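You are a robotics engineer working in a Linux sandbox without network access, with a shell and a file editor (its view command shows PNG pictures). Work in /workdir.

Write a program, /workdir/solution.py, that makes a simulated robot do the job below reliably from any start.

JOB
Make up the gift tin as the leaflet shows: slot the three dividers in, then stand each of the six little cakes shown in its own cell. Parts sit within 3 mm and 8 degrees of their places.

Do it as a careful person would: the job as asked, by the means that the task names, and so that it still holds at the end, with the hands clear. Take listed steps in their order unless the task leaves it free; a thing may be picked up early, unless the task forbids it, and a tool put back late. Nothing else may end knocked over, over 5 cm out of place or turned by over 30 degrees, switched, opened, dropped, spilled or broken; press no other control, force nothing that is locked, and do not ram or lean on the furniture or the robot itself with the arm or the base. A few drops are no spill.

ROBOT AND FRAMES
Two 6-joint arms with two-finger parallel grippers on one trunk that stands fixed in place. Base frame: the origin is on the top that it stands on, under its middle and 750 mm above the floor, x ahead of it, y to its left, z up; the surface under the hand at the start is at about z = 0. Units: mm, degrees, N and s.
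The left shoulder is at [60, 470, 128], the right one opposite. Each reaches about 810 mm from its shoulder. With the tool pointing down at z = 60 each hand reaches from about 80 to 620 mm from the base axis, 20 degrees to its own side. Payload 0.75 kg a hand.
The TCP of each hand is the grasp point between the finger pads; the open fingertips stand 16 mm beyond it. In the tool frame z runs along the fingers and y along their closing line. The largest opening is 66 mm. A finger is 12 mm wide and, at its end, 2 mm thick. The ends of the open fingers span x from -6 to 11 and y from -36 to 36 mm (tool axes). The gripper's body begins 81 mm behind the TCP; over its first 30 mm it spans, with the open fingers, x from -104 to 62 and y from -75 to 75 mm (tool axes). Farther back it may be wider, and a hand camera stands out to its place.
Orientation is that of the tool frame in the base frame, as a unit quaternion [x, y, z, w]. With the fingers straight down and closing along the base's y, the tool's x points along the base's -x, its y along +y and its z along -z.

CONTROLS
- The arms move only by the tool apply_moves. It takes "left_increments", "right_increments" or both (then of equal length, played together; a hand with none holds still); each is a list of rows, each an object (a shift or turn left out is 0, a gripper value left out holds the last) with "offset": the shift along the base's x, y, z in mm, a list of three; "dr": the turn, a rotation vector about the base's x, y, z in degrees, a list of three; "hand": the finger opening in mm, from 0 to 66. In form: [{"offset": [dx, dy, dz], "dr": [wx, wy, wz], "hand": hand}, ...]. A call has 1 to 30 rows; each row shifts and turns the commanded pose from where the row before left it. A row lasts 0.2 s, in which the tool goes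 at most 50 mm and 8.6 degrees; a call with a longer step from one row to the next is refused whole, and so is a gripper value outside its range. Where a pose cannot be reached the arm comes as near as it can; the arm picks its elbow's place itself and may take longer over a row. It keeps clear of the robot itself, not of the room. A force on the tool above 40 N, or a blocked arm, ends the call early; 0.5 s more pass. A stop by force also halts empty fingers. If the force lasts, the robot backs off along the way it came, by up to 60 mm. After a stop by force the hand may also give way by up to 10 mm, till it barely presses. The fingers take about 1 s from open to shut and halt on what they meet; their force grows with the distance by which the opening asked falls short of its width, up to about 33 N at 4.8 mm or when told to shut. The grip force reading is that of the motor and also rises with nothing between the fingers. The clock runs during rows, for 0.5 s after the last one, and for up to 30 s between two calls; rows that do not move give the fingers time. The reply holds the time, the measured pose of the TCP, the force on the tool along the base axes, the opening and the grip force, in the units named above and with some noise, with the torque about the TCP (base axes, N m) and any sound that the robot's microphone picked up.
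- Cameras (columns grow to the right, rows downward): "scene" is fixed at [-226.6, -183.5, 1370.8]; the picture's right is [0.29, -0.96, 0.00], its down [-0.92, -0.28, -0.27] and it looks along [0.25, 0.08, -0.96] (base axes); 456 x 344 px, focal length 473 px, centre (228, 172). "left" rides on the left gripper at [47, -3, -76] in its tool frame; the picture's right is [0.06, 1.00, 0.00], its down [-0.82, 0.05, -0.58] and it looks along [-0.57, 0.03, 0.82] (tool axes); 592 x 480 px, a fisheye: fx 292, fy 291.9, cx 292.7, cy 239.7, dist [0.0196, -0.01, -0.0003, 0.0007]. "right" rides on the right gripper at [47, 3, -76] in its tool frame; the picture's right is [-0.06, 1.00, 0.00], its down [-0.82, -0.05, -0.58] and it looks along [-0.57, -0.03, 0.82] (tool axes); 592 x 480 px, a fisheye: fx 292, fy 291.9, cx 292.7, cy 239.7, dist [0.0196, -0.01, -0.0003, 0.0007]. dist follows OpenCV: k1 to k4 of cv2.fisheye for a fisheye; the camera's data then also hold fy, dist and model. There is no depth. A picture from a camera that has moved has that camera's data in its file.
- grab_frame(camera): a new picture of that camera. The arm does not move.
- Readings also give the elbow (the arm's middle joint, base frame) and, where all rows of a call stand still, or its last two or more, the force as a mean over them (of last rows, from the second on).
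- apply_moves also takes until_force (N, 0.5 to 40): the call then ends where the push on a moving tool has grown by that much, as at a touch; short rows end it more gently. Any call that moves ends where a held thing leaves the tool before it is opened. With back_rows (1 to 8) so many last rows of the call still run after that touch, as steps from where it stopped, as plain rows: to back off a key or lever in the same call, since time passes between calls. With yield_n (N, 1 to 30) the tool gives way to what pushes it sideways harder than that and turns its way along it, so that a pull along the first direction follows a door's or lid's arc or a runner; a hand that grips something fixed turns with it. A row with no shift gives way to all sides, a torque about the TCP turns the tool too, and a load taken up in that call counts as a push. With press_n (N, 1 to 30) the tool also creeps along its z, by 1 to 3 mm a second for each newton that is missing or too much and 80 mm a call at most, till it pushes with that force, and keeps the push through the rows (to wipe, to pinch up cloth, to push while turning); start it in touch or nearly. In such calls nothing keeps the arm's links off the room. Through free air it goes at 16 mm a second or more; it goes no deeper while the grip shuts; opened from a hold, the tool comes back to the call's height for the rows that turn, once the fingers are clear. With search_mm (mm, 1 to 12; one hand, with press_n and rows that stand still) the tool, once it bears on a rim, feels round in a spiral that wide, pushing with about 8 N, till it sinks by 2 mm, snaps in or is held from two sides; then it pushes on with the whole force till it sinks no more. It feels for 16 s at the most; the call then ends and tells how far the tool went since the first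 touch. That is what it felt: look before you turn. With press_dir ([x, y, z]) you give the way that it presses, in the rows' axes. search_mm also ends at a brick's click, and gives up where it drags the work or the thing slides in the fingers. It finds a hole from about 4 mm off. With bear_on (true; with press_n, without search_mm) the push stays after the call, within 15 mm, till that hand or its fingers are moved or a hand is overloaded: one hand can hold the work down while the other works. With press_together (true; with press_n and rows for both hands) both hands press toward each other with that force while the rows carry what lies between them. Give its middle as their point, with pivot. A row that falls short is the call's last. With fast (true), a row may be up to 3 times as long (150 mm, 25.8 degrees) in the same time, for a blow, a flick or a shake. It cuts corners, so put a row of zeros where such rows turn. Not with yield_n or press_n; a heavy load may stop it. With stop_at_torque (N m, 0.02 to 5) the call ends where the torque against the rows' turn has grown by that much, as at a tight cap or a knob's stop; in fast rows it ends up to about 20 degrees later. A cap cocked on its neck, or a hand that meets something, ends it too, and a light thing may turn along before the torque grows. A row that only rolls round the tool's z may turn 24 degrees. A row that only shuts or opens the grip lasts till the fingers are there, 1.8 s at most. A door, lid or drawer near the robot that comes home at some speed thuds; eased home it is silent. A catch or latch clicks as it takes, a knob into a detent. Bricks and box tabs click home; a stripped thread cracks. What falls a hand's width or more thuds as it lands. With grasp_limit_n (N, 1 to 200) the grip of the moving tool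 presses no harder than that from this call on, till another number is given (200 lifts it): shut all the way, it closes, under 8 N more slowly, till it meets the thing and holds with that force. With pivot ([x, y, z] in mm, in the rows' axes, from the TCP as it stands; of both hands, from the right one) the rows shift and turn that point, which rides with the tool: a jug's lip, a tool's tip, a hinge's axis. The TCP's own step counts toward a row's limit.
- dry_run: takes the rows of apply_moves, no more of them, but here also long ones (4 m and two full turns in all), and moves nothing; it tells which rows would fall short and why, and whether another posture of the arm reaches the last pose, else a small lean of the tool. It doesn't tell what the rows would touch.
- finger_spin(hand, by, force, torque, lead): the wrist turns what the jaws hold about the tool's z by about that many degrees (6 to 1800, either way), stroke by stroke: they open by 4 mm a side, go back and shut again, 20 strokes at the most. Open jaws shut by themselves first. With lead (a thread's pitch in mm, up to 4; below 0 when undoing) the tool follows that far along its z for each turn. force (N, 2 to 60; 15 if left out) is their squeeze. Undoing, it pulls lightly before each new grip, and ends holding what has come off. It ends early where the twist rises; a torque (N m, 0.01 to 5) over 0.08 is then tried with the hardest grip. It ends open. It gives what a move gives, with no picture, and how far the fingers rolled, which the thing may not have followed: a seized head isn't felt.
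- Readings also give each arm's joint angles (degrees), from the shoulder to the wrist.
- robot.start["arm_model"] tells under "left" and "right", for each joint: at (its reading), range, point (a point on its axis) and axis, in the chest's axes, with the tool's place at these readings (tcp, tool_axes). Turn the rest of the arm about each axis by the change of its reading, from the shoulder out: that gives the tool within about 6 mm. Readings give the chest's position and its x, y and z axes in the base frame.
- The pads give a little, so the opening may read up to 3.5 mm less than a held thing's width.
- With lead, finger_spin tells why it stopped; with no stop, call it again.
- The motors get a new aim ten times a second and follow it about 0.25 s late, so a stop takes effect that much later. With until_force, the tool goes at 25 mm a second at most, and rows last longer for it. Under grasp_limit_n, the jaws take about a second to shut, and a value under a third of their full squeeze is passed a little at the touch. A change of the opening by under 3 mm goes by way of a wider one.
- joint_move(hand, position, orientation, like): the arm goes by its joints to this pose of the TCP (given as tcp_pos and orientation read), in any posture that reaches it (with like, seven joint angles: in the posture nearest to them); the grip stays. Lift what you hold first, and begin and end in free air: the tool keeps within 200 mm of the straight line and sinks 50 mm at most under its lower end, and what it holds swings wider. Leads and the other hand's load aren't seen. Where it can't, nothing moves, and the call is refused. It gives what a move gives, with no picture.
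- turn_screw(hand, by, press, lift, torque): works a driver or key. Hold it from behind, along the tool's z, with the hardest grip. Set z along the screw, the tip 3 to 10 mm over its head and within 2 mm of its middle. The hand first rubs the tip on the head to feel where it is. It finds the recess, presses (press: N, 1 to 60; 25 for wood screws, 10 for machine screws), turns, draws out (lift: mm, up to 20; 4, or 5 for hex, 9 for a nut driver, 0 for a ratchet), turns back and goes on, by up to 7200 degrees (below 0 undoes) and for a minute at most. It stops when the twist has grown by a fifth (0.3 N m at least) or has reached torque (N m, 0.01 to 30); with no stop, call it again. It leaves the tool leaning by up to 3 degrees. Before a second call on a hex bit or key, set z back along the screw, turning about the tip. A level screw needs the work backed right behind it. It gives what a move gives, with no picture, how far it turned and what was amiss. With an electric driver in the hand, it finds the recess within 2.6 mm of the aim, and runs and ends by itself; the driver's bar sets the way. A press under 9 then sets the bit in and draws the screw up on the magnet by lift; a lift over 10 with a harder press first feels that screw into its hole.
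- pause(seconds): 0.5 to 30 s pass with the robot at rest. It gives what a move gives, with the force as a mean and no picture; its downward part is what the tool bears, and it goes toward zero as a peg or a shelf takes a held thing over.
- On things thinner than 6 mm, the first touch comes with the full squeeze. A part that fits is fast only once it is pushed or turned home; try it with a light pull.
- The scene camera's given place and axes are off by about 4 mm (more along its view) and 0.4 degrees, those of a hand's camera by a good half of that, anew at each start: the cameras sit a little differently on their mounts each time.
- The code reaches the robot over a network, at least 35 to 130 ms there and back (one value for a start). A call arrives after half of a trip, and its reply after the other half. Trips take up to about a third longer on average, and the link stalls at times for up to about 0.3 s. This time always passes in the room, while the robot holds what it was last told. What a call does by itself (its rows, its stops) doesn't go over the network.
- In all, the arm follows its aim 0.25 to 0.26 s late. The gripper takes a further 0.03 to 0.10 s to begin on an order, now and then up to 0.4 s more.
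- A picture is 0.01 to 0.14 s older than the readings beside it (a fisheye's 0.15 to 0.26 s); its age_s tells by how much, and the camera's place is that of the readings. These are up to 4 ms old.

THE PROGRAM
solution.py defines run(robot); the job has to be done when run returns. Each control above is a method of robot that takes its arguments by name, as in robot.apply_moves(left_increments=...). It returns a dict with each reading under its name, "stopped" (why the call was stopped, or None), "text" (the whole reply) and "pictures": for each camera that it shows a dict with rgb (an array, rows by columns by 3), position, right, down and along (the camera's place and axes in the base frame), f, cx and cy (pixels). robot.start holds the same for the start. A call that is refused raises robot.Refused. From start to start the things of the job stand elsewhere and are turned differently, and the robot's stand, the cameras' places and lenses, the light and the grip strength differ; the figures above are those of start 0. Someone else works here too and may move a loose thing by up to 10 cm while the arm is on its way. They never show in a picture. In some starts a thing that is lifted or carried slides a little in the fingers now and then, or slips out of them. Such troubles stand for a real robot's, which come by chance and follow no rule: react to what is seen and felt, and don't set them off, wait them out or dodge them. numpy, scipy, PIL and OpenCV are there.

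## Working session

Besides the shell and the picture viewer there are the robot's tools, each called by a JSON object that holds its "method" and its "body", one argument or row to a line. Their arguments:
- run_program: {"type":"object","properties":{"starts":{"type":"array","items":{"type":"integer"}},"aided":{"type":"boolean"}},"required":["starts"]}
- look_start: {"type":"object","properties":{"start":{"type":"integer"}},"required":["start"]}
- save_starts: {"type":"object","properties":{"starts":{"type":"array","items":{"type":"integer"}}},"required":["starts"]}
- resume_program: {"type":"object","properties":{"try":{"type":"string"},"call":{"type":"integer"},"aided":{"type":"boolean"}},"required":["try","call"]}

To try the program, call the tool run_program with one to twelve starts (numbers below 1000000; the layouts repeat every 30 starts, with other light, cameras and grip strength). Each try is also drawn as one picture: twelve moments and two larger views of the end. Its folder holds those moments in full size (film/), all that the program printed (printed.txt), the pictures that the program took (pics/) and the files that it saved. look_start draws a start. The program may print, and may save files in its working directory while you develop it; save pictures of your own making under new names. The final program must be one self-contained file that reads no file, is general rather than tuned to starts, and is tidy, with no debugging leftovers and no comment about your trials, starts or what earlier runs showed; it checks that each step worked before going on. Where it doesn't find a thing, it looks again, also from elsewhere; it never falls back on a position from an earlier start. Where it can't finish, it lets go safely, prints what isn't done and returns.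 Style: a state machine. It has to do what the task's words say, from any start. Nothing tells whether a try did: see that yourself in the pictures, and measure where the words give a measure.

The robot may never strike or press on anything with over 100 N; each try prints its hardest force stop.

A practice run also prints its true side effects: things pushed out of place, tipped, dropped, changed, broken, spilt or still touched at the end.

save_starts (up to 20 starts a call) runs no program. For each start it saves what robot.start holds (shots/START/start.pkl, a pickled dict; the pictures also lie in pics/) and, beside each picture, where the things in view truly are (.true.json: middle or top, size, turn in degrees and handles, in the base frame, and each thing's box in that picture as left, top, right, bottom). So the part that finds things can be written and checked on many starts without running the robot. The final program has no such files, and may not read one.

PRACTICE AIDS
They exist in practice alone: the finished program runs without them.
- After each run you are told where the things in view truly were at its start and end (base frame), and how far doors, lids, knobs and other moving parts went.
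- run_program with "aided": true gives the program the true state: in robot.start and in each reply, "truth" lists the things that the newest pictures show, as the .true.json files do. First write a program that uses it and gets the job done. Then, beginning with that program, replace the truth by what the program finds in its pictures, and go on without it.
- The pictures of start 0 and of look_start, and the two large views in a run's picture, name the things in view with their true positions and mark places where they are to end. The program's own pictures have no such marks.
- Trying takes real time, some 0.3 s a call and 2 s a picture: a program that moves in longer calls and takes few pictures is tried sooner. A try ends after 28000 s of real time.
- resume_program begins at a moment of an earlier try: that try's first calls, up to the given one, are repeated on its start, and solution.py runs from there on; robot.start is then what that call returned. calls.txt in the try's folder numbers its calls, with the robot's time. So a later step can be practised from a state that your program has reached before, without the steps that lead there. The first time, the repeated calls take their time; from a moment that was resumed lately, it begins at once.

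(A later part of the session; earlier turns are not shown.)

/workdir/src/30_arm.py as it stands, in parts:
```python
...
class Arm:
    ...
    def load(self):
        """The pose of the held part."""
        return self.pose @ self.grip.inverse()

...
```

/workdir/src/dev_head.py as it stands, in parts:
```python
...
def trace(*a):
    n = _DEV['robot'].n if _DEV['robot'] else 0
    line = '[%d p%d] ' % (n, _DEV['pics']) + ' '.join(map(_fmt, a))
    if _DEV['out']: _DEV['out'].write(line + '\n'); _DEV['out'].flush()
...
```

```bash
cd /workdir && cat src/45_parts.py
```

```text
# ---------------------------------------------------------------- the parts

# The fingers come with one of the gapes beyond the part's width, shut with a force in N, and let go by a gape again.
# They are sure to have the part if they stay farther apart than felt. A part is set anew unless its misfit is
# under good_fit, or in the final check under fair_fit.
Handling = namedtuple("Handling", "gapes force felt release good_fit fair_fit")


class Part:
    """A loose thing with its pose, None while unknown, and its place in the tin, None if it stays out.

    The methods that seek it in pictures return a quality and a pose; the pose counts if the quality is over 1.
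    """

    def __init__(self, name, body, points, width):
        self.name, self.body, self.points, self.width = name, body, points, width
        self.pose = self.place = None
        self.placed = self.handled = False
        self.spins = (0, 180)  # turns about its z after which it looks the same
        self.landmarks = points  # a picture shows the part if it shows most of these

    @property
    def solid(self):
        return self.body.carried_by(self.pose)


class Divider(Part):
    """Its x runs along it and its z up."""

    handling = Handling(gapes=(26, 14), force=200, felt=0.5, release=12, good_fit=2.6, fair_fit=5)

    def __init__(self, name, length, place):
        body = Solid(Pose(), np.array([length / 2, 1.1, 13]))
        super().__init__(name, body, body.skin(14), 2)
        self.length, self.place = length, place
        self.landmarks = np.linspace((6 - length / 2, 0, 13), (length / 2 - 6, 0, 13), 12)

    def outline(self, eye):
        edges = []
        for one, two in itertools.combinations([X, Y, Z, -X, -Y, -Z], 2):
            middle, along = (one + two) * self.body.half, np.cross(one, two) * (self.body.half - 0.8)
            if one @ two == 0 and ((eye - middle) @ one) * ((eye - middle) @ two) < 0:
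                line = middle - along, middle + along, one + two
                edges.append(straight_edges([line], gold_edge, 3 if along[0] else 1.2, gap=2))
        return edges

    def guesses(self, view):
        gold = cv2.morphologyEx((is_card(view.smooth) * view.usable > 0.5).astype(np.uint8), cv2.MORPH_CLOSE, disc(5))
        for contour in cv2.findContours(gold, cv2.RETR_EXTERNAL, cv2.CHAIN_APPROX_NONE)[0]:
            flat = view.at_height(contour[:, 0], 27)[:, :2].astype(np.float32)
            middle, sides, yaw = cv2.minAreaRect(flat)
            whole = view.shows(contour + ring(3, 0, 8)[:, :2]).all()
            if whole and abs(max(sides) - self.length) < 22 and min(sides) < 40:
                yield Pose((*middle, BOARD_TOP + 13), turn(Z * (yaw + 90 * (sides[0] < sides[1]))))

    def fit(self, views, start, screens, prior, reaches):
        match = match_edges([view.sighting(self.outline, start.moved, screens) for view in views], prior, reaches)
        trace('  divider', match.x, match.found, match.sought)
        return match.share / 0.45, start.moved(match.x)

    def find(self, views, start, screens, supports):
        quality, pose = self.fit(views, start, screens, spread(6, 6, 1.5, 1, 1, 4), (16, 10, 6, 4, 3))
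        return quality * (not any(self.goes_on(views, pose.spun(spin), screens) for spin in self.spins)), pose

    def goes_on(self, views, pose, screens):
        """Whether there is more card past its front end, so that this is a piece of a longer divider."""
        past, card = pose.to_world(np.linspace((8, 0, 11), (26, 0, 11), 10) + X * self.length / 2), []
        for view in views:
            clear = view.sees(2 * past - view.camera.p, screens)
            card += list(is_card(view.sample(view.project(past), view.smooth))[clear])
        return sum(card) > 0.4 * len(card) + 2

    def track(self, views, start, screens, supports):
        return self.fit(views, start, screens, spread(2, 3, 0.4, 0.3, 0.3, 1.5), (14, 8, 4, 3))

    def track_held(self, views, start, screens, rise):
        return self.fit(views, start, screens, spread(3, 0.4, 2.5 * rise, 0.5, 3, 0.6), (14, 8, 4, 3))

    def misfit(self, goal):
        """The farthest that an end is from its place."""
        ends = goal.to_local(self.pose.to_world(np.outer((-0.5, 0.5), X * self.length)))
        return np.linalg.norm((np.abs(ends) - X * self.length / 2) * (1, 1, 0.75), axis=1).max()

    def grips(self):
        """Tool poses in the divider's frame, each with its awkwardness."""
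        return [(abs(along) / 40 + abs(lean) / 15, pointing_down((along, 0, 3), yaw, lean) @ Pose(-TIP))
                for along in (0, -22, 22, -32, 32, -55, 55) for yaw in (0, 180) for lean in (0, -10, 10, -20, 20)
                if abs(along) < self.length / 3]


def lathe(profile):
    """Points all round a cake, from the (radius, height) pairs of its side."""
    return np.vstack([ring(radius, height - CAKE_MIDDLE) for radius, height in profile])


def cap(radius, centre, lowest):
    """The side of a sphere, from the lowest latitude up."""
    latitudes = np.radians(range(lowest, 91, 13))
    return list(zip(radius * np.cos(latitudes), centre + radius * np.sin(latitudes)))


def zigzag():
    """The piping on a fondant, in pixels of half a millimetre."""
    along = np.linspace(-10.3, 10.3, 300)
    curve = np.c_[-8.5 * np.sin(along * np.pi / 4.55), along]
    spots = lattice(np.arange(-9, 9.1, 0.5), np.arange(-10.5, 10.6, 0.5))
    return np.exp(-np.square(spots[:, :, None] - curve).sum(-1).min(-1) / 1.5).astype(np.float32)


CAKE_MIDDLE = 16.0  # a cake's origin, over its bottom
CAKE_BODY = Solid(Pose(), (17, 17, CAKE_MIDDLE), True)
CUP = lathe([(13.5, 0), (17, 11.5)])
BALL = lathe(cap(16, 19.2, -27))
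DOME = lathe([(15.7, 11.5)] + cap(15.75, 16.3, -1))
MACARON = lathe([(16.3, 11.5), (16.3, 27), (14.5, 30), (11, 31.5)])
FONDANT = np.vstack([lathe([(8, 11.5), (8, 28.5), (6, 30.7)])[::2] + (x, y, 0) for x in (-6, 6) for y in (-6, 6)])
ZIGZAG = zigzag()
GLARE = np.float32([38, 43, 44])

# Colours are (log red/green, log blue/green): as printed on the leaflet, and as iced, with its leeway.
Flavour = namedtuple("Flavour", "shape printed colour leeway brightness")
FLAVOURS = {
    "pink fondant": Flavour(FONDANT, (0.26, 0.1), (0.29, 0.12), (0.2, 0.16), (55, 400)),
    "lemon fondant": Flavour(FONDANT, (0.05, -0.69), (0.07, -1.15), (0.2, 0.52), (45, 400)),
    "chocolate truffle": Flavour(BALL, (0.21, -0.1), (0.36, -0.22), (0.125, 0.16), (20, 125)),
    "coconut ball": Flavour(BALL, (-0.06, -0.08), (-0.07, -0.03), (0.08, 0.06), (80, 400)),
    "green macaron": Flavour(MACARON, (-0.32, -0.66), (-0.32, -0.62), (0.17, 0.3), (45, 400)),
    "purple macaron": Flavour(MACARON, (0.2, 0.45), (0.23, 0.56), (0.2, 0.26), (45, 400)),
    "raspberry dome": Flavour(DOME, (0.86, 0.07), (1.15, 0.05), (0.62, 0.55), (35, 400)),
    "apricot dome": Flavour(DOME, (0.42, -0.7), (0.46, -0.9), (0.24, 0.46), (45, 400)),
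}


class Crop:
    """The part of a view around a place, resampled in mm on a plane that faces the camera."""

    GRID = lattice(*2 * [np.linspace(-30, 30, 51)], [0])[:, :, 0]
    DIRECTIONS = ring(1, 0)[:, :2]
    REACHES = (DIRECTIONS @ GRID[..., :2].reshape(-1, 2).T).astype(np.float32)

    def __init__(self, view, place, screens):
        self.frame = facing(place, view.camera.p - place)
        self.distance = math.dist(view.camera.p, place)
        grid = self.frame.to_world(self.GRID)
        self.rgb = cv2.GaussianBlur(view.sample(view.project(grid)), (0, 0), 0.6)
        self.burnt = cv2.dilate(view.sample(view.project(grid), view.burnt), disc(3))
        self.open = view.sees(grid, screens)
        beyond = 2 * grid - view.camera.p
        self.cluttered = hidden(screens, view.camera.p, beyond)
        self.before_cakes = hidden([solid for solid in screens if solid.half is CAKE_BODY.half], view.camera.p, beyond)

    def silhouette(self, points, softness):
        """How much of each spot the convex hull of the points covers."""
        local = self.frame.to_local(points)
        flat = local[:, :2] / (1 - local[:, 2:] / self.distance)
        beyond = (self.REACHES - (flat @ self.DIRECTIONS.T).max(0)[:, None].astype(np.float32)).max(0)
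        return ramp(beyond, softness, -softness).reshape(self.open.shape)


class Cake(Part):
    """Its z runs from the paper cup to the top; a fondant's piped strokes run along its x."""

    handling = Handling(gapes=(18, 10, 5), force=4, felt=18, release=5, good_fit=1.8, fair_fit=2.1)
    LEANS = (0, -15, 15, -30, 25, 35, -45, -55)
    HELD_AT = TIP - Z * 4.5

    def __init__(self, name):
        self.flavour = FLAVOURS[name]
        shape = self.flavour.shape
        self.square = shape is FONDANT
        self.glossy = self.square or shape is DOME
        self.pale = math.hypot(*self.flavour.colour) < 0.1  # in the shade it looks like the tin's lining
        super().__init__(name, CAKE_BODY, np.vstack([CUP, shape]), 30 if self.square else 34)
        if not self.square:
            self.spins = range(0, 360, 15)

    def coloured(self, rgb):
        r, b, v = chroma(rgb)
        (red, blue), (red_leeway, blue_leeway), (dimmest, brightest) = self.flavour[2:]
        off = np.hypot((r - red) / red_leeway, (b - blue) / blue_leeway)
        return ramp(off, 1.25, 0.85) * ramp(v, 0.8 * dimmest, dimmest) * ramp(v, 1.15 * brightest, brightest)

    def guesses(self, view):
        """A cake that has been handled may have fallen on its head and show only its cup, or perch on the dividers."""
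        icing = self.coloured(view.smooth)
        lit = icing * (view.smooth.max(-1) > 145 * self.pale)
        searches = [(icing, 25), (np.maximum(lit, is_brown(view.smooth)), 25), (lit, 54)]
        for likely, height in searches if self.handled else searches[:1]:
            blobs = cv2.morphologyEx((likely * view.usable > 0.5).astype(np.uint8), cv2.MORPH_OPEN, disc(3))
            _, _, stats, centres = cv2.connectedComponentsWithStats(cv2.morphologyEx(blobs, cv2.MORPH_CLOSE, disc(7)))
            for pixels, place in zip(stats[1:, cv2.CC_STAT_AREA], view.at_height(centres[1:], height)):
                if 100 < pixels * (math.dist(place, view.camera.p) / view.focal[0]) ** 2 < 1400:
                    yield Pose(place)

    def evidence(self, crop):
        """Where the crop shows this cake's icing and where icing or a paper cup, and how much that counts."""
        icing = self.coloured(crop.rgb)
        icing = np.maximum(icing, crop.burnt * enclosed(icing) * self.glossy)
        if self.flavour.shape is MACARON:  # with the filling between its shells
            icing = cv2.morphologyEx(icing, cv2.MORPH_CLOSE, disc(9))
        brightness = crop.rgb.max(-1)
        shaded = crop.cluttered * self.pale * ramp(brightness / (icing * brightness + 1).max(), 0.7, 0.6)
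        icing = ndimage.grey_opening(icing * (1 - shaded), 3)
        cup = np.where(crop.cluttered, is_brown(crop.rgb), is_cup(crop.rgb))
        whole = ndimage.grey_opening(np.maximum(icing, cup), 2)
        decoration = disc(3 if self.flavour.shape is BALL else 7)
        icing, whole = (cv2.morphologyEx(layer, cv2.MORPH_CLOSE, decoration) for layer in (icing, whole))
        murky = np.maximum(crop.cluttered * ramp(brightness, 45, 25), 0.55 * shaded * is_lining(crop.rgb))
        if self.square:  # its flat top may mirror the lamp
            murky = np.maximum(murky, self.coloured(np.maximum(crop.rgb - GLARE, 0)) * ramp(brightness, 100, 120))
        plain = np.clip(whole + is_board(crop.rgb) + is_wood(crop.rgb) + crop.cluttered, 0.3, 1)
        weight = crop.open * plain * (1 - murky * (1 - whole))
        foreign = crop.before_cakes * np.maximum(whole - icing, 0)  # other cakes are brown too, and other things dark
        return (icing, whole - foreign), (weight, weight * (1 - foreign) * (1.2 - 0.4 * whole * ~crop.cluttered))

    def draw(self, crop, pose, softness):
        """The evidence that the cake would give in this pose."""
        icing, cup = (crop.silhouette(pose.to_world(points), softness) for points in (self.flavour.shape, CUP))
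        from_above = crop.frame.R[:, 2] @ pose.R[:, 2] > 0
        return np.array([icing if from_above else icing * (1 - cup), np.minimum(icing + cup, 1)])

    def fit(self, crops, start, supports, free=False):
        """Shift a pose, and if free also turn it, till the cake looks as the crops show it and rests on something."""
        seen, weights = np.swapaxes([self.evidence(crop) for crop in crops], 0, 1)
        steps = np.eye(6)[[True, True, True, free, free, self.square]]
        feet = self.points if free or start.tilt > 1 else -CAKE_MIDDLE * Z[None]

        def misses(x, softness):
            pose = start.moved(x @ steps)
            miss = (np.array([self.draw(crop, pose, softness) for crop in crops]) - seen) * weights
            return np.r_[miss.ravel(), x / 12, 5 * clearance(supports, pose.to_world(feet)) if supports else x / 2]

        x = np.zeros(len(steps))
        for softness in (5, 4, 4, 3, 3, 2, 2, 1.5, 1.5):
            miss = misses(x, softness)
            slopes = np.array([misses(x + step, softness) - miss for step in np.eye(len(x)) / 10]) * 10
            x -= np.linalg.solve(slopes @ slopes.T, slopes @ miss)
        pose = start.moved(x @ steps)
        drawn = np.array([self.draw(crop, pose, 1.5) * crop.open for crop in crops])
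        iced, whole = (drawn * seen).sum((0, 2, 3)) / (drawn.sum((0, 2, 3)) + 10)
        agreement = 1 - np.square(misses(x, 1.5)).sum() / (drawn.sum() + 1)
        return agreement * min(max(2 * iced, 3 * whole * self.handled), 1) / 0.7, pose

    def icing_edge(self, inside, outside):
        """Glossy icing loses its colour at the rim, but still stands out against the cup."""
        darker = brighter(outside, inside)
        return np.maximum(self.coloured(inside) * np.maximum(1 - self.coloured(outside), darker),
                          darker * is_cup(outside) * self.glossy)

    def outline(self, eye):
        points = self.flavour.shape
        local = facing(eye, -eye).to_local(points)
        hull = points[cv2.convexHull(np.float32(local[:, :2] / local[:, 2:]), returnPoints=False)[:, 0]]
        return [straight_edges(zip(hull, np.roll(hull, 1, 0), hull), self.icing_edge, 1)]

    def fit_outline(self, views, start, screens, rise, reaches):
        """Fit the rim of the icing. The cake may be off in height by about rise, and squeezed out of shape."""
        def place(x):
            return start.shifted(x[:3]).spun(x[3])

        def squeezed(x):
            return place(x) @ Pose(R=np.diag(1 + np.r_[x[4:], 0] / 100))

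        prior = spread(2, 2, rise, 3, 5, 5) if self.square else spread(2, 2, rise, 0.01, 3, 3)
        match = match_edges([view.sighting(self.outline, squeezed, screens) for view in views], prior, reaches)
        trace('  outline', match.x, match.found, match.sought)
        return match.share / 0.3, place(match.x)

    def sharpened(self, views, pose, expected, screens):
        """Improve an upright pose by the rim of the icing, which is also sought where the cake was expected."""
        if pose.tilt > 1:
            return pose
        pose = self.turned_to_piping(views, pose) if self.square else pose
        starts = pose, Pose((*expected.p[:2], pose.p[2]), pose.R)
        fits = [self.fit_outline(views, start, screens, 0.2, (7, 4, 3)) for start in starts]
        return max((1.4, pose), *fits, key=first)[1]

    def find(self, views, start, screens, supports):
        crops = [Crop(view, start.p, screens) for view in views]
        upright = [Pose(start.p).spun(yaw) for yaw in ((0, 45) if self.square else (0,))]
        quality, pose = max((self.fit(crops, guess, supports) for guess in upright), key=first)
        quality += 0.08 if self.placed else 0.043  # in doubt it stands upright
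        fits = [(quality, self.sharpened(views, pose, start, screens))]
        if quality < 1.4:
            tipped = [turn(Z * yaw) @ turn(Y * 95) for yaw in range(0, 360, 60)]
            tipped += [start.R] * int(start.tilt > 5) + [turn(Y * 180)] * self.handled
            guesses = [pose] + [Pose(start.p, axes) for axes in tipped]
            fits += [self.fit(crops, guess, supports, free=True) for guess in guesses]
        trace('  cake', self.name, len(views), *(f'{0.7 * q:.3f}/{p.tilt:.0f}' for q, p in fits))
        quality, pose = max(fits, key=first)
        if self.pale and pose.tilt < 130:  # other pale patches have no round rim
            quality = min(quality, self.fit_outline(views, pose, screens, 1, (7, 4, 3))[0] / (1.8 - pose.tilt / 110))
        return quality, facing(pose.p, pose.R[:, 2]) if pose.tilt > 60 else pose

    def track(self, views, start, screens, supports):
        quality, pose = self.fit([Crop(view, start.p, screens) for view in views], start, supports)
        sight = start.p - views[0].camera.p
        if angle_between(sight, -Z) > 56:  # a low view tells little of the distance
            across = unit(np.cross(sight, Z))
            return quality / 0.8, start.shifted(across * (across @ (pose.p - start.p)))
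        pose = self.sharpened(views, Pose(pose.p, start.R), start, screens)
        return quality / (0.8 if start.tilt > 5 else 1), pose

    def track_held(self, views, start, screens, rise):
        return self.fit_outline(views, start, screens, rise, (16, 8, 4, 3))

    def turned_to_piping(self, views, pose):
        """Turn a fondant's pose to match its piping, which the fingers may have squeezed."""
        top = lattice(*2 * [np.arange(-15, 15.1, 0.5)], [14.5])[:, :, 0]

        def likeness(option):
            yaw, width = option
            faces = (view.sample(view.project(pose.spun(yaw).to_world(top * (1, width, 1))))[..., 1] for view in views)
            return sum(np.abs(cv2.matchTemplate(face, ZIGZAG, cv2.TM_CCOEFF_NORMED)).max() ** 2 for face in faces)

        widths = (0.82, 0.88, 0.94, 1, 1.06) if self.handled else (1,)
        rough, _ = max(itertools.product(range(-90, 90, 6), widths), key=likeness)
        return pose.spun(max(itertools.product(range(rough - 4, rough + 5), widths), key=likeness)[0])

    def misfit(self, goal):
        """The distance from its place, or the like for a turn: 8 degrees count as 3 mm."""
        off = goal.inverse() @ self.pose
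        twist = wrap(heading(off.R[:, 0]), 180) * self.square
        return max(np.linalg.norm(off.p), math.hypot(twist, off.tilt) * 3 / 8)

    def approaches(self, leans):
        """Tool poses in the cake's frame, and by what angle they miss closing on its sides or on top and bottom."""
        ahead = heading(self.pose.R[:, 2 if self.pose.tilt > 5 else 0])
        for yaw, lean in itertools.product(range(0, 360, 15), leans):
            grip = self.pose.inverse() @ pointing_down(self.pose.p, ahead + yaw, lean) @ Pose(-self.HELD_AT)
            x, y, z = np.abs(grip.R[:, 1])
            yield grip, np.degrees(np.arccos(min(max(z, max(x, y) if self.square else math.hypot(x, y)), 1)))

    def grips(self):
        """Tool poses in the cake's frame, each with its awkwardness. A soft fondant is best held by its paper cup."""
        for grip, skew in self.approaches(self.LEANS):
            endwise = abs(grip.R[2, 1])
            heights = ((0, -3.5), (20, 2)) if self.square and endwise < 0.5 else ((0, 0),)
            if skew < (20 if self.square else 35):
                for cost, height in heights:
                    yield cost + (180 - (self.pose @ grip).tilt) / 25 + skew / 5 + endwise, grip.shifted(Z * height)

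    def pinches(self):
        """Grips above or beside the middle. They need less room, and are good enough to drag the cake."""
        for (grip, skew), aside, rise in itertools.product(self.approaches([0]), (0, -5, 5, -9, 9), range(0, 20, 2)):
            yield 2.5 * rise + abs(aside) / 3 + skew / 12, grip @ Pose((aside, 0, -rise))
```

```bash
cd /workdir && ls; ls tries 2>/dev/null | tail -5; d=$(ls -d */054_start183 2>/dev/null || ls -d 054_start183); echo $d; ls $d; grep -n -E "STATE (PICK|CHECK_FIT|DRAG)|GRIP|MISFIT|SEATED|TROUBLE|PLAN|ALIGN" $d/trace.txt | grep -n "" | sed -n '1,400p' | awk '/lemon/{f=1} f' | cut -c1-210 | head -90
```

```text
dev
pics
runs
shots
solution.py
src
start0
tab.py
tab.txt
runs/054_start183
calls.pkl
calls.txt
film
film.png
pics
printed.txt
snaps.pkl
solution.py
trace.txt
91:842:[328 p88] STATE CHECK_FIT lemon fondant
92:843:[328 p88] MISFIT lemon fondant 351.26 <101.6 -336.2 -3.9 y-0.1 t0.0>
93:844:[328 p88] STATE CHOOSE_GRIP lemon fondant
94:846:[328 p88] PLAN right <269.0 -257.3 32.1 y-90.2 t180.0> 48 <168.2 79.2 36.0 y-90.1 t180.0> <168.2 76.1 28.0 y-0.1 t0.0>
95:847:[328 p88] STATE PICK lemon fondant
96:852:[335 p89] GRIP 25.10 8.30 [-0.1 0.1 -0.4 0.1 0.1 0.2]
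97:865:[343 p91] ALIGN 0.80 [0.7 0.4 0.0 0.1 -0.0 -1.0]
98:871:[348 p92] SEATED [-0.4 0.1 -0.0 -0.1 0.1 -0.5] 0.42
99:883:[354 p93] STATE CHECK_FIT lemon fondant
100:884:[354 p93] MISFIT lemon fondant 2.06 <1.9 0.9 -0.1 y-2.9 t0.0>
101:885:[354 p93] STATE CHOOSE_GRIP lemon fondant
102:887:[354 p93] PLAN left <173.0 76.3 35.9 y177.0 t180.0> 35 <171.1 75.6 36.0 y179.9 t180.0> <168.0 75.6 28.0 y-0.1 t0.0>
103:888:[354 p93] STATE PICK lemon fondant
104:893:[362 p94] GRIP 25.40 0.10 [-0.8 0.6 0.0 0.0 0.0 0.3]
105:906:[370 p96] ALIGN 1.64 [0.6 -1.4 -0.6 -0.1 0.1 -0.4]
106:912:[373 p97] SEATED [-0.7 -0.7 -0.1 0.1 0.1 -0.1] 0.98
107:918:[376 p98] SEATED [-0.6 0.7 -0.0 0.1 0.1 -0.5] 0.94
108:933:[381 p99] STATE CHECK_FIT lemon fondant
109:934:[381 p99] MISFIT lemon fondant 3.57 <-1.6 3.2 -0.2 y0.5 t0.0>
110:935:[381 p99] STATE CHOOSE_GRIP lemon fondant
111:937:[381 p99] PLAN left <166.4 75.6 35.8 y90.4 t180.0> 35 <168.0 72.4 36.0 y89.9 t180.0> <168.0 75.5 28.0 y-0.1 t0.0>
112:938:[381 p99] STATE PICK lemon fondant
113:943:[388 p100] GRIP 26.40 3.70 [0.7 1.0 -0.8 0.1 0.0 0.2]
114:956:[394 p102] ALIGN 1.39 [0.2 -1.1 -0.8 -0.0 0.1 -0.3]
115:962:[399 p103] SEATED [0.2 1.9 -0.0 0.2 -0.0 -0.1] 1.89
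116:969:[403 p104] SEATED [0.0 1.1 -0.0 -0.2 -0.0 -0.2] 1.10
117:982:[408 p105] STATE CHECK_FIT lemon fondant
118:983:[408 p105] MISFIT lemon fondant 2.31 <1.8 1.5 -0.1 y0.5 t0.0>
119:984:[408 p105] STATE CHOOSE_GRIP lemon fondant
120:986:[408 p105] PLAN left <172.6 77.5 35.9 y-179.5 t180.0> 35 <170.8 76.0 36.0 y179.9 t180.0> <167.7 76.0 28.0 y-0.1 t0.0>
121:987:[408 p105] STATE PICK lemon fondant
122:992:[415 p106] GRIP 27.80 2.70 [-0.9 0.0 0.2 0.1 0.0 -0.1]
123:1005:[422 p108] ALIGN 1.50 [1.3 0.7 -0.1 0.1 0.1 0.5]
124:1011:[425 p109] SEATED [-0.7 1.4 -0.1 0.0 -0.0 0.8] 1.63
125:1017:[428 p110] SEATED [-0.4 1.2 -0.1 0.1 -0.1 0.9] 1.32
126:1023:[433 p111] SEATED [-0.8 -0.4 -0.1 -0.3 -0.3 0.2] 0.89
127:1043:[438 p112] STATE CHECK_FIT lemon fondant
128:1044:[438 p112] MISFIT lemon fondant 2.05 <-1.7 -1.1 -0.2 y-2.4 t0.0>
129:1045:[438 p112] STATE CHOOSE_GRIP lemon fondant
130:1047:[438 p112] PLAN right <166.0 76.8 35.8 y-92.3 t180.0> 35 <167.6 77.9 36.0 y-90.0 t180.0> <167.6 74.8 28.0 y0.0 t0.0>
131:1048:[438 p112] STATE PICK lemon fondant
132:1053:[446 p113] GRIP 23.90 0.00 [0.1 0.7 -1.2 -0.0 -0.2 -0.0]
133:1066:[455 p115] ALIGN 0.83 [0.8 0.3 -0.1 -0.2 -0.0 0.2]
134:1072:[458 p116] SEATED [0.4 -0.1 -0.0 0.1 0.0 -0.1] 0.44
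135:1082:[464 p117] STATE CHECK_FIT lemon fondant
136:1083:[464 p117] MISFIT lemon fondant 2.76 <2.7 -0.1 -0.3 y-0.2 t0.0>
137:1084:[464 p117] STATE CHOOSE_GRIP lemon fondant
138:1086:[464 p117] PLAN left <173.8 74.2 35.7 y179.9 t180.0> 35 <171.0 74.3 36.0 y-180.0 t180.0> <167.9 74.3 28.0 y0.0 t0.0>
139:1087:[464 p117] STATE PICK lemon fondant
140:1092:[471 p118] GRIP 27.80 2.60 [-0.6 1.3 0.1 0.0 0.1 -0.0]
141:1104:[478 p120] ALIGN 1.12 [0.8 0.3 -0.8 0.0 0.0 0.5]
142:1110:[481 p121] SEATED [-1.7 0.4 -0.1 0.1 -0.2 1.1] 1.78
143:1116:[485 p122] SEATED [0.0 -1.2 -0.1 -0.1 -0.1 1.4] 1.23
144:1122:[489 p123] SEATED [-0.3 0.3 -0.1 -0.1 -0.0 0.5] 0.43
145:1142:[494 p124] STATE CHECK_FIT lemon fondant
146:1143:[494 p124] MISFIT lemon fondant 1.26 <-1.0 0.4 -0.2 y-3.3 t0.0>
147:1163:[500 p126] STATE CHECK_FIT raspberry dome
148:1164:[500 p126] MISFIT raspberry dome 235.51 <-222.7 -75.8 -12.0 y-0.2 t0.0>
149:1165:[500 p126] STATE CHOOSE_GRIP raspberry dome
150:1167:[500 p126] PLAN right <-54.6 -62.2 27.9 y-165.0 t165.0> 52 <167.8 14.4 39.9 y-119.8 t165.0> <167.7 14.4 28.0 y45.2 t0.0>
151:1168:[500 p126] STATE PICK raspberry dome
152:1173:[506 p127] GRIP 31.80 3.00 [-0.4 1.1 -1.3 0.0 -0.0 -0.2]
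153:1186:[515 p129] ALIGN 0.62 [-0.1 0.6 0.1 -0.1 0.2 0.1]
154:1192:[518 p130] SEATED [0.5 0.8 0.1 -0.0 -0.0 0.0] 0.98
155:1198:[521 p131] SEATED [0.3 1.3 0.0 0.1 -0.1 0.0] 1.33
156:1204:[526 p132] SEATED [-0.0 1.4 0.0 0.1 -0.0 0.0] 1.39
157:1210:[529 p133] SEATED [-1.1 0.2 0.0 0.2 0.0 -0.1] 1.12
158:1224:[535 p134] STATE CHECK_FIT raspberry dome
159:1225:[535 p134] MISFIT raspberry dome 2.24 <-2.2 -0.4 0.1 y-0.3 t0.0>
160:1226:[535 p134] STATE CHOOSE_GRIP raspberry dome
161:1228:[535 p134] PLAN right <168.2 16.0 39.6 y-135.0 t180.0> 39 <168.2 17.4 39.5 y-89.7 t180.0> <168.2 14.3 28.0 y45.3 t0.0>
162:1229:[535 p134] STATE PICK raspberry dome
163:1234:[543 p135] GRIP 29.90 2.60 [0.3 1.1 -1.7 0.1 0.1 -0.1]
164:1247:[551 p137] ALIGN 0.76 [0.5 -0.2 0.5 -0.1 -0.1 -0.1]
165:1253:[558 p138] SEATED [0.7 -0.1 0.0 0.0 -0.1 0.1] 0.67
166:1267:[564 p139] STATE CHECK_FIT raspberry dome
167:1268:[564 p139] MISFIT raspberry dome 0.31 <-0.3 -0.1 0.0 y-0.2 t0.0>
168:1289:[569 p141] STATE CHECK_FIT coconut ball
169:1290:[569 p141] MISFIT coconut ball 139.55 <-136.7 -25.4 -11.7 y0.7 t103.9>
170:1291:[569 p141] STATE CHOOSE_GRIP coconut ball
171:1294:[569 p141] PLAN right <30.1 -76.7 26.6 y75.9 t165.0> 52 <93.9 -221.6 36.0 y-18.0 t180.0> <96.8 -222.6 24.5 y-147.5 t99.6>
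172:1295:[569 p141] STATE PICK coconut ball
173:1298:[577 p142] GRIP 34.90 4.40 [-1.3 -0.2 -0.8 0.1 0.1 0.2]
174:1306:[583 p143] SEATED [-0.7 -0.5 -0.4 -0.1 0.1 0.3] 45.35
175:1328:[590 p145] STATE CHECK_FIT coconut ball
176:1329:[590 p145] MISFIT coconut ball 188.67 <-73.0 -173.9 -3.4 y-91.6 t108.5>
177:1330:[590 p145] STATE CHOOSE_GRIP coconut ball
178:1332:[590 p145] PLAN right <95.1 -209.9 32.2 y-91.5 t145.0> 52 <104.4 -222.6 36.6 y-0.0 t125.0> <96.8 -222.6 27.5 y180.0 t18.5>
179:1333:[590 p145] STATE PICK coconut ball
180:1336:[596 p146] GRIP 32.30 4.60 [-0.5 -0.6 0.5 -0.1 0.1 0.0]
```

```bash
cd /workdir && cat dev/report.py dev/grips.py; cat src/dev_head.py; cat dev/build.sh dev/final.sh
```

```text
"""Summary of runs: troubles and end errors from the traces' TRUE lines (aided runs)."""
import sys,glob,re,pickle,math,numpy as np
def truth_upto(calls):
    T={}
    for c in calls:
        if isinstance(c[2],dict):
            for t in c[2].get('truth') or []:
                if 'size' in t: T[t['name']]=t
    return T
names=['pink fondant cake','chocolate truffle','green macaron','lemon fondant cake','raspberry dome','coconut ball']
cells=[(x,y) for x in(29.5,-29.5) for y in(59,0,-59)]
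for pat in sys.argv[1:]:
  for run in sorted(glob.glob('/workdir/runs/'+pat+'*'),key=lambda r:(r.split('_start')[0],int(r.split('start')[-1]))):
    tr=open(run+'/trace.txt').read()
    out=run.split('/')[-1]+' picks %d'%tr.count('STATE PICK')+' '+tr.strip().split('\n')[-1]
    try:
        calls,_=pickle.load(open(run+'/calls.pkl','rb'));T=truth_upto(calls);T0=truth_upto(calls[:12])
        tin=T['gift tin'];a=math.radians(tin['yaw']+90);R=np.array([[math.cos(a),-math.sin(a)],[math.sin(a),math.cos(a)]])
        out+=' tin %+d %+d %+d°'%(*(np.subtract(tin['centre'],T0['gift tin']['centre'])[:2]),tin['yaw']+90)+' err '+' '.join('%.1f'%math.dist(T[n]['centre'][:2],tin['centre'][:2]+R@c)+('/t%d'%T[n]['tilt'] if T[n]['tilt'] else '') for n,c in zip(names,cells))
    except Exception as e: pass
    print(out)
    for l in tr.split('\n'):
        if 'TROUBLE' in l or 'Error' in l: print('    ',l[:150])
import glob,re,sys,collections
D=collections.defaultdict(list)
for f in sorted(sum((glob.glob(f'/workdir/runs/{p}*/trace.txt') for p in sys.argv[1:]),[])):
    for l in open(f):
        if 'STATE PICK' in l: n=l.split('PICK ')[1].strip()
        m=re.search(r'\] GRIP (\S+)',l)
        if m: D[n].append(float(m[1]))
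for n in D:
    if 'divider' not in n: print(n,*sorted(D[n]))
import pickle as _pickle, time as _time, traceback as _tb
np.set_printoptions(precision=2, suppress=True, linewidth=260)
_DEV = dict(calls=[], views={}, out=None, robot=None, truth={}, now={}, pics=0, snaps=[])
cv2.setNumThreads(1)
def _fmt(x):
    if isinstance(x, (float, np.floating)): return '%.2f' % x
    if isinstance(x, Pose): return '<%.1f %.1f %.1f y%.1f t%.1f>' % (*x.p, heading(x.R[:, 0]), x.tilt)
    if isinstance(x, np.ndarray): return '[' + ' '.join(('%.1f' if x.dtype.kind == 'f' else '%d') % v for v in x.ravel()) + ']'
    return str(x)
def trace(*a):
    n = _DEV['robot'].n if _DEV['robot'] else 0
    line = '[%d p%d] ' % (n, _DEV['pics']) + ' '.join(map(_fmt, a))
    if _DEV['out']: _DEV['out'].write(line + '\n'); _DEV['out'].flush()
_vinit = View.__init__
def _view_init(s, picture, gain=None):
    _vinit(s, picture, gain); s.index = picture.get('index')
    _keep(s)
def _keep(v):
    if v.index is not None: _DEV['views'][v.index] = (v.camera.p, v.camera.R, np.packbits(v.usable), v.gain)
View.__init__ = _view_init
_look = Scene.look
def _scene_look(s, *arms):
    views = _look(s, *arms)
    pr = lambda p: p and (p.p, p.R)
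    for arm, v in zip(arms, views):
        _keep(v)
        _DEV['snaps'].append((v.index, dict(board=pr(s.board), tin=pr(s.tin), leaflet=pr(s.leaflet), stand=pr(s.stand), tool=pr(v.camera @ arm.mount.inverse()), opening=arm.opening,
                                            held=arm.held and arm.held.name, grip=pr(arm.grip), parts=[(pr(p.pose), p.placed) for p in s.dividers + s.cakes],
                                            screens=[(pr(x.pose), x.half, x.round) for x in v.screens])))
    return views
Scene.look = _scene_look
class _Rec:
    def __init__(s, robot):
        s._r = robot; s.start = {k: v for k, v in robot.start.items() if k != 'truth'}; s.Refused = robot.Refused; s.n = 0
        _DEV['calls'].append(('start', {}, s._slim(robot.start)))
    def _slim(s, r):
        r = dict(r)
        if r.get('pictures'): r['pictures'] = {c: {k: v for k, v in p.items() if k != 'rgb'} for c, p in r['pictures'].items()}
        return r
    def __getattr__(s, name):
        if name.startswith('_'): raise AttributeError(name)
        def f(**k):
            s.n += 1
            try:
                r = getattr(s._r, name)(**k)
            except s.Refused as e:
                _DEV['calls'].append((name, k, str(e))); trace('REFUSED', e); raise
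            if name == 'grab_frame':
                _DEV['pics'] += 1; r['pictures'][k['camera']]['index'] = _DEV['pics']
            _DEV['calls'].append((name, k, s._slim(r)))
            extra = [l for l in r.get('text', '').split('\n') if not l.startswith(('left_', 'right_', 'time_s', 'chest', 'taken')) and 'joints allow' not in l and l.strip()]
            if extra: trace('TEXT', ' | '.join(extra)[:500])
            for t in r.get('truth') or []:
                if 'size' in t and name == 'grab_frame':
                    key = (t['name'], tuple(t['centre']), t['yaw'], t['tilt'])
                    if key not in _DEV['truth']:
                        _DEV['truth'][key] = 1; trace('   TRUE', t['name'], np.array(t['centre'], int), int(t['yaw']), t['tilt'])
            return {k: v for k, v in r.items() if k != 'truth'}
        return f
def _dev_run(robot, body, save=True):
    _DEV['out'] = _DEV['out'] or open('trace.txt', 'w'); rec = _DEV['robot'] = _Rec(robot)
    for t in robot.start.get('truth') or []:
        if 'size' in t: _DEV['truth'][(t['name'], tuple(t['centre']), t['yaw'], t['tilt'])] = 1
    trace({k: v for k, v in __import__('os').environ.items() if 'THREADS' in k})
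    t0, c0 = _time.time(), _time.process_time()
    try:
        body(rec)
    except Exception:
        trace(_tb.format_exc()); print(_tb.format_exc()[-900:])
    finally:
        trace('real', _time.time() - t0, 'cpu', _time.process_time() - c0, 'MB', __import__('resource').getrusage(0).ru_maxrss // 1024)
        views = _DEV['views']
        if save: _pickle.dump((_DEV['calls'], views), open('calls.pkl', 'wb')); _pickle.dump(dict(_DEV['snaps']), open('snaps.pkl', 'wb'))
cd /workdir; cat src/[1-9]*.py src/dev_head.py $1 src/dev_main.py > solution.py; python -c "import solution"
cd /workdir; cat src/[1-9]*.py | grep -v "trace(" > solution.py; python -c "import solution"; rm -rf __pycache__
```

```bash
cd /workdir && cat > solution.py <<'E'
def run(robot):
    s = robot.start
    print({k: s.get(k) for k in ("time_s", "left_gripper_width", "left_grip_force", "right_gripper_width", "right_grip_force")})
E
sed -n '333,337p;360,364p;386,390p;413,417p;444,448p;469,473p' runs/054_start183/calls.txt | cut -c1-200
```

```text
333 787.0 s apply_moves
334 788.4 s apply_moves
335 791.3 s apply_moves
336 793.7 s apply_moves
337 798.2 s apply_moves
360 839.4 s apply_moves
361 840.8 s apply_moves
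362 843.3 s apply_moves
363 845.5 s apply_moves
364 847.2 s apply_moves
386 884.2 s apply_moves
387 885.6 s apply_moves
388 887.1 s apply_moves
389 889.3 s apply_moves
390 891.0 s apply_moves
413 930.1 s apply_moves
414 931.5 s apply_moves
415 932.9 s apply_moves
416 935.1 s apply_moves
417 936.8 s apply_moves
444 982.2 s grab_frame
445 985.2 s apply_moves
446 987.3 s apply_moves
447 989.5 s apply_moves
448 991.2 s apply_moves
469 1028.5 s grab_frame
470 1031.4 s apply_moves
471 1033.4 s apply_moves
472 1035.6 s apply_moves
473 1037.3 s apply_moves
```

{"method": "resume_program", "body": {
  "try": "054_start183",
  "call": 408
}}

```text
start 183: the program ran to its end; ended at 914 s after 0 calls; force stops 0; side effects: none; picture: runs/058_start183/film.png
truly, at the start (base frame, mm): long divider middle [190.0, 170.0, 21.0], turned -180.0 degrees; short divider middle [190.0, 220.0, 21.0], turned -180.0 degrees; short divider middle [190.0, 270.0, 21.0], turned -180.0 degrees; pink fondant cake middle [118.0, -272.0, 24.0], turned 108.0 degrees; chocolate truffle middle [89.0, -211.0, 25.0], turned -179.0 degrees; green macaron middle [199.0, -204.0, 23.0], turned -114.0 degrees; lemon fondant cake middle [262.0, -272.0, 24.0], turned 90.0 degrees; raspberry dome middle [-60.0, -75.0, 16.0], turned 60.0 degrees; coconut ball middle [24.0, -83.0, 16.0], turned 94.0 degrees; gift tin leaflet middle [454.0, 96.0, 133.0], turned -95.0 degrees; apricot dome middle [262.0, -140.0, 24.0], turned 72.0 degrees; gift tin middle [190.0, 5.0, 22.0], turned -90.0 degrees; blue pastry board middle [190.0, 5.0, 9.0], turned -90.0 degrees; purple macaron middle [118.0, -140.0, 23.0], turned 90.0 degrees
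truly, at the end (base frame, mm): long divider middle [190.0, 5.0, 25.0], turned 90.0 degrees; short divider middle [190.0, -25.0, 25.0], turned 180.0 degrees; short divider middle [190.0, 35.0, 25.0], turned 180.0 degrees; pink fondant cake middle [218.0, 63.0, 28.0], turned 89.0 degrees; chocolate truffle middle [219.0, 5.0, 29.0], turned 142.0 degrees; green macaron middle [219.0, -54.0, 27.0], turned 156.0 degrees; lemon fondant cake middle [162.0, 65.0, 28.0], turned 98.0 degrees; raspberry dome middle [-60.0, -75.0, 16.0], turned 60.0 degrees; coconut ball middle [24.0, -83.0, 16.0], turned 94.0 degrees; gift tin middle [190.0, 5.0, 22.0], turned -90.0 degrees; blue pastry board middle [190.0, 5.0, 9.0], turned -90.0 degrees; purple macaron middle [118.0, -140.0, 23.0], turned 90.0 degrees; apricot dome middle [262.0, -140.0, 24.0], turned 72.0 degrees; gift tin leaflet middle [454.0, 96.0, 133.0], turned -95.0 degrees
{'time_s': 914.2, 'left_gripper_width': 66.0, 'left_grip_force': 0.2, 'right_gripper_width': 65.8, 'right_grip_force': 0.1}
```

```bash
cd /workdir && grep -n -E "TRUE lemon|MISFIT lemon|FINAL lemon" runs/054_start183/trace.txt
```

```text
843:[328 p88] MISFIT lemon fondant 351.26 <101.6 -336.2 -3.9 y-0.1 t0.0>
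855:[338 p90]    TRUE lemon fondant cake [160 64 67] 86 1
860:[343 p91]    TRUE lemon fondant cake [164 64 33] 87 1
866:[348 p92]    TRUE lemon fondant cake [162 63 28] 88 1
877:[354 p93]    TRUE lemon fondant cake [162 64 28] 87 0
884:[354 p93] MISFIT lemon fondant 2.06 <1.9 0.9 -0.1 y-2.9 t0.0>
896:[365 p95]    TRUE lemon fondant cake [160 63 68] 90 0
901:[370 p96]    TRUE lemon fondant cake [160 64 34] 90 0
907:[373 p97]    TRUE lemon fondant cake [159 66 28] 90 0
913:[376 p98]    TRUE lemon fondant cake [159 67 28] 90 0
934:[381 p99] MISFIT lemon fondant 3.57 <-1.6 3.2 -0.2 y0.5 t0.0>
946:[391 p101]    TRUE lemon fondant cake [161 65 68] 91 0
951:[394 p102]    TRUE lemon fondant cake [163 64 34] 90 0
957:[399 p103]    TRUE lemon fondant cake [163 66 28] 91 0
964:[403 p104]    TRUE lemon fondant cake [162 65 28] 91 0
983:[408 p105] MISFIT lemon fondant 2.31 <1.8 1.5 -0.1 y0.5 t0.0>
995:[418 p107]    TRUE lemon fondant cake [160 64 67] 90 1
1000:[422 p108]    TRUE lemon fondant cake [160 64 36] 90 1
1006:[425 p109]    TRUE lemon fondant cake [158 64 29] 90 1
1012:[428 p110]    TRUE lemon fondant cake [159 64 28] 89 1
1018:[433 p111]    TRUE lemon fondant cake [159 62 28] 88 0
1033:[438 p112]    TRUE lemon fondant cake [159 61 28] 88 0
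1044:[438 p112] MISFIT lemon fondant 2.05 <-1.7 -1.1 -0.2 y-2.4 t0.0>
1056:[449 p114]    TRUE lemon fondant cake [160 62 68] 90 0
1061:[455 p115]    TRUE lemon fondant cake [163 62 34] 91 0
1067:[458 p116]    TRUE lemon fondant cake [163 62 28] 90 0
1083:[464 p117] MISFIT lemon fondant 2.76 <2.7 -0.1 -0.3 y-0.2 t0.0>
1099:[478 p120]    TRUE lemon fondant cake [159 62 36] 90 0
1105:[481 p121]    TRUE lemon fondant cake [157 61 29] 89 0
1111:[485 p122]    TRUE lemon fondant cake [160 59 28] 88 0
1117:[489 p123]    TRUE lemon fondant cake [159 61 28] 87 0
1143:[494 p124] MISFIT lemon fondant 1.26 <-1.0 0.4 -0.2 y-3.3 t0.0>
1452:[641 p155] FINAL lemon fondant 1.73
```

{"method": "resume_program", "body": {
  "try": "054_start183",
  "call": 464
}}

```text
start 183: the program ran to its end; ended at 1019 s after 0 calls; force stops 0; side effects: none; picture: runs/059_start183/film.png
truly, at the start (base frame, mm): long divider middle [190.0, 170.0, 21.0], turned -180.0 degrees; short divider middle [190.0, 220.0, 21.0], turned -180.0 degrees; short divider middle [190.0, 270.0, 21.0], turned -180.0 degrees; pink fondant cake middle [118.0, -272.0, 24.0], turned 108.0 degrees; chocolate truffle middle [89.0, -211.0, 25.0], turned -179.0 degrees; green macaron middle [199.0, -204.0, 23.0], turned -114.0 degrees; lemon fondant cake middle [262.0, -272.0, 24.0], turned 90.0 degrees; raspberry dome middle [-60.0, -75.0, 16.0], turned 60.0 degrees; coconut ball middle [24.0, -83.0, 16.0], turned 94.0 degrees; gift tin leaflet middle [454.0, 96.0, 133.0], turned -95.0 degrees; apricot dome middle [262.0, -140.0, 24.0], turned 72.0 degrees; gift tin middle [190.0, 5.0, 22.0], turned -90.0 degrees; blue pastry board middle [190.0, 5.0, 9.0], turned -90.0 degrees; purple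 macaron middle [118.0, -140.0, 23.0], turned 90.0 degrees
truly, at the end (base frame, mm): long divider middle [190.0, 3.0, 25.0], turned 90.0 degrees; short divider middle [190.0, -26.0, 25.0], turned -180.0 degrees; short divider middle [190.0, 33.0, 25.0], turned -180.0 degrees; pink fondant cake middle [218.0, 62.0, 28.0], turned 89.0 degrees; chocolate truffle middle [219.0, 4.0, 29.0], turned 142.0 degrees; green macaron middle [219.0, -54.0, 27.0], turned 157.0 degrees; lemon fondant cake middle [163.0, 64.0, 28.0], turned 100.0 degrees; raspberry dome middle [-60.0, -75.0, 16.0], turned 60.0 degrees; coconut ball middle [24.0, -83.0, 16.0], turned 94.0 degrees; gift tin middle [190.0, 4.0, 22.0], turned -90.0 degrees; blue pastry board middle [190.0, 5.0, 9.0], turned -90.0 degrees; apricot dome middle [262.0, -140.0, 24.0], turned 72.0 degrees; purple macaron middle [118.0, -140.0, 23.0], turned 90.0 degrees; gift tin leaflet middle [454.0, 96.0, 133.0], turned -95.0 degrees
{'time_s': 1018.8, 'left_gripper_width': 65.9, 'left_grip_force': 0.2, 'right_gripper_width': 66.0, 'right_grip_force': 0.1}
```

```bash
cd /workdir && cat > dev/t_mis.py <<'E'
import glob,re,sys,math,collections,numpy as np
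cells=dict(zip(['pink fondant','chocolate truffle','green macaron','lemon fondant','raspberry dome','coconut ball'],[(x,y) for x in(29.5,-29.5) for y in(59,0,-59)]))
E=collections.defaultdict(list);N=collections.defaultdict(list);M=collections.defaultdict(list)
for f in sorted(sum((glob.glob(f'/workdir/runs/{p}*/trace.txt') for p in sys.argv[1:]),[])):
    T={};picks=collections.Counter();seats=collections.Counter()
    for l in open(f):
        m=re.search(r'TRUE (.*) \[(\S+) (\S+) (\S+)\] (\S+) (\S+)',l)
        if m: T[m[1].replace(' cake','')]=np.array(list(map(float,m.groups()[1:])))
        m=re.search(r'STATE PICK (.*)',l)
        if m: cur=m[1].strip()
        if '] GRIP' in l: picks[cur]+=1
        m=re.search(r'MISFIT (.*) (\S+) <(\S+) (\S+) (\S+) y(\S+) t(\S+)>',l)
        if m and m[1] in cells and float(m[2])<6 and m[1] in T:
            n=m[1];seats[n]+=1
            M[n,min(seats[n],2)].append(float(m[2]))
            import pickle
            if 'gift tin' not in T:
                calls,_=pickle.load(open(f.replace('trace.txt','calls.pkl'),'rb'))
                t=[t for t in calls[0][2].get('truth') or [] if t['name']=='gift tin']
                if not t: continue
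                T['gift tin']=np.r_[t[0]['centre'],t[0]['yaw'],0]
            tin=T['gift tin'];a=math.radians(tin[3]+90);R=np.array([[math.cos(a),-math.sin(a)],[math.sin(a),math.cos(a)]])
            true=R.T@(T[n][:2]-tin[:2])-cells[n]
            E[n].append((float(m[3])-true[0],float(m[4])-true[1],((float(m[6])-(T[n][3]-tin[3]))+90)%180-90))
    for n in cells: N[n].append(picks[n])
for n in cells:
    e=np.array(E[n]);print(n,len(e),'mean',e.mean(0).round(2),'std',e.std(0).round(2),'max',np.abs(e).max(0).round(1),'grips',sorted(collections.Counter(N[n]).items()))
    for k in (1,2): print('    seat',k,np.sort(M[n,k]).round(1))
E
python dev/t_mis.py 049 051 054 04[5-8]
```

```text
pink fondant 44 mean [-0.19  0.08 -0.1 ] std [0.54 0.43 0.5 ] max [1.4 0.9 1.2] grips [(0, 2), (1, 24), (2, 5), (3, 3), (4, 1), (5, 1)]
    seat 1 [0.2 0.2 0.4 0.5 0.5 0.6 0.6 0.7 0.8 0.9 0.9 0.9 0.9 1.  1.  1.1 1.1 1.2
 1.2 1.2 1.3 1.3 1.4 1.4 1.4 1.6 1.7 2.  2.  2.1 2.1 2.2 2.7]
    seat 2 [0.8 0.8 0.9 0.9 1.1 1.1 1.2 1.3 1.6 1.8 2.2]
chocolate truffle 37 mean [ 0.07 -0.39 -3.97] std [ 0.44  0.52 51.74] max [ 1.   1.4 86.9] grips [(0, 3), (1, 26), (2, 6), (3, 1)]
    seat 1 [0.2 0.2 0.3 0.3 0.4 0.4 0.4 0.5 0.5 0.6 0.7 0.7 0.7 0.8 0.8 0.8 0.9 0.9
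 1.  1.  1.1 1.1 1.2 1.2 1.3 1.3 1.4 1.4 1.5 1.5 1.6 2.1 3.1]
    seat 2 [0.4 1.  1.4 1.6]
green macaron 35 mean [-0.18  0.18  6.16] std [ 0.51  0.44 62.27] max [ 1.5  1.4 87.8] grips [(0, 3), (1, 27), (2, 5), (8, 1)]
    seat 1 [0.3 0.3 0.3 0.4 0.5 0.5 0.6 0.6 0.7 0.7 0.7 0.7 0.8 0.8 0.8 0.8 0.9 0.9
 0.9 1.  1.  1.  1.1 1.2 1.3 1.3 1.3 1.3 1.3 1.4 1.5 1.9 2.1]
    seat 2 [0.4 1.3]
lemon fondant 44 mean [-0.21  0.01  0.03] std [0.48 0.5  0.43] max [1.2 1.4 1.2] grips [(0, 3), (1, 25), (2, 6), (3, 1), (6, 1)]
    seat 1 [0.4 0.4 0.4 0.4 0.6 0.6 0.6 0.6 0.7 0.8 0.8 0.8 0.8 0.9 1.  1.  1.1 1.1
 1.3 1.3 1.4 1.4 1.4 1.4 1.5 1.7 1.7 1.8 1.8 2.1 2.2 2.4 2.6]
    seat 2 [0.4 1.1 1.3 1.3 1.6 1.6 2.  2.3 2.8 3.2 3.6]
raspberry dome 47 mean [-0.56  0.32 -3.38] std [ 0.51  0.47 51.36] max [ 1.9  1.4 90. ] grips [(0, 3), (1, 23), (2, 7), (3, 1), (5, 1), (7, 1)]
    seat 1 [0.4 0.4 0.4 0.4 0.6 0.7 0.8 0.8 0.9 1.  1.  1.1 1.1 1.1 1.1 1.1 1.2 1.2
 1.3 1.4 1.4 1.4 1.4 1.6 1.6 1.6 1.6 1.7 1.8 2.  2.2 3.9 4.1]
    seat 2 [0.3 0.5 1.  1.  1.3 1.3 1.4 1.4 1.6 1.7 1.8 1.8 1.9 2. ]
coconut ball 36 mean [ -0.3    0.2  -21.67] std [ 0.56  0.4  52.88] max [ 1.4  1.1 85.5] grips [(0, 3), (1, 27), (2, 3), (3, 2), (7, 1)]
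    seat 1 [0.2 0.3 0.3 0.3 0.4 0.4 0.4 0.5 0.5 0.5 0.6 0.6 0.6 0.9 0.9 0.9 0.9 1.
 1.  1.  1.1 1.2 1.2 1.2 1.2 1.3 1.3 1.3 1.4 1.4 1.8 1.9 2.3]
    seat 2 [0.8 0.9 1.5]
```

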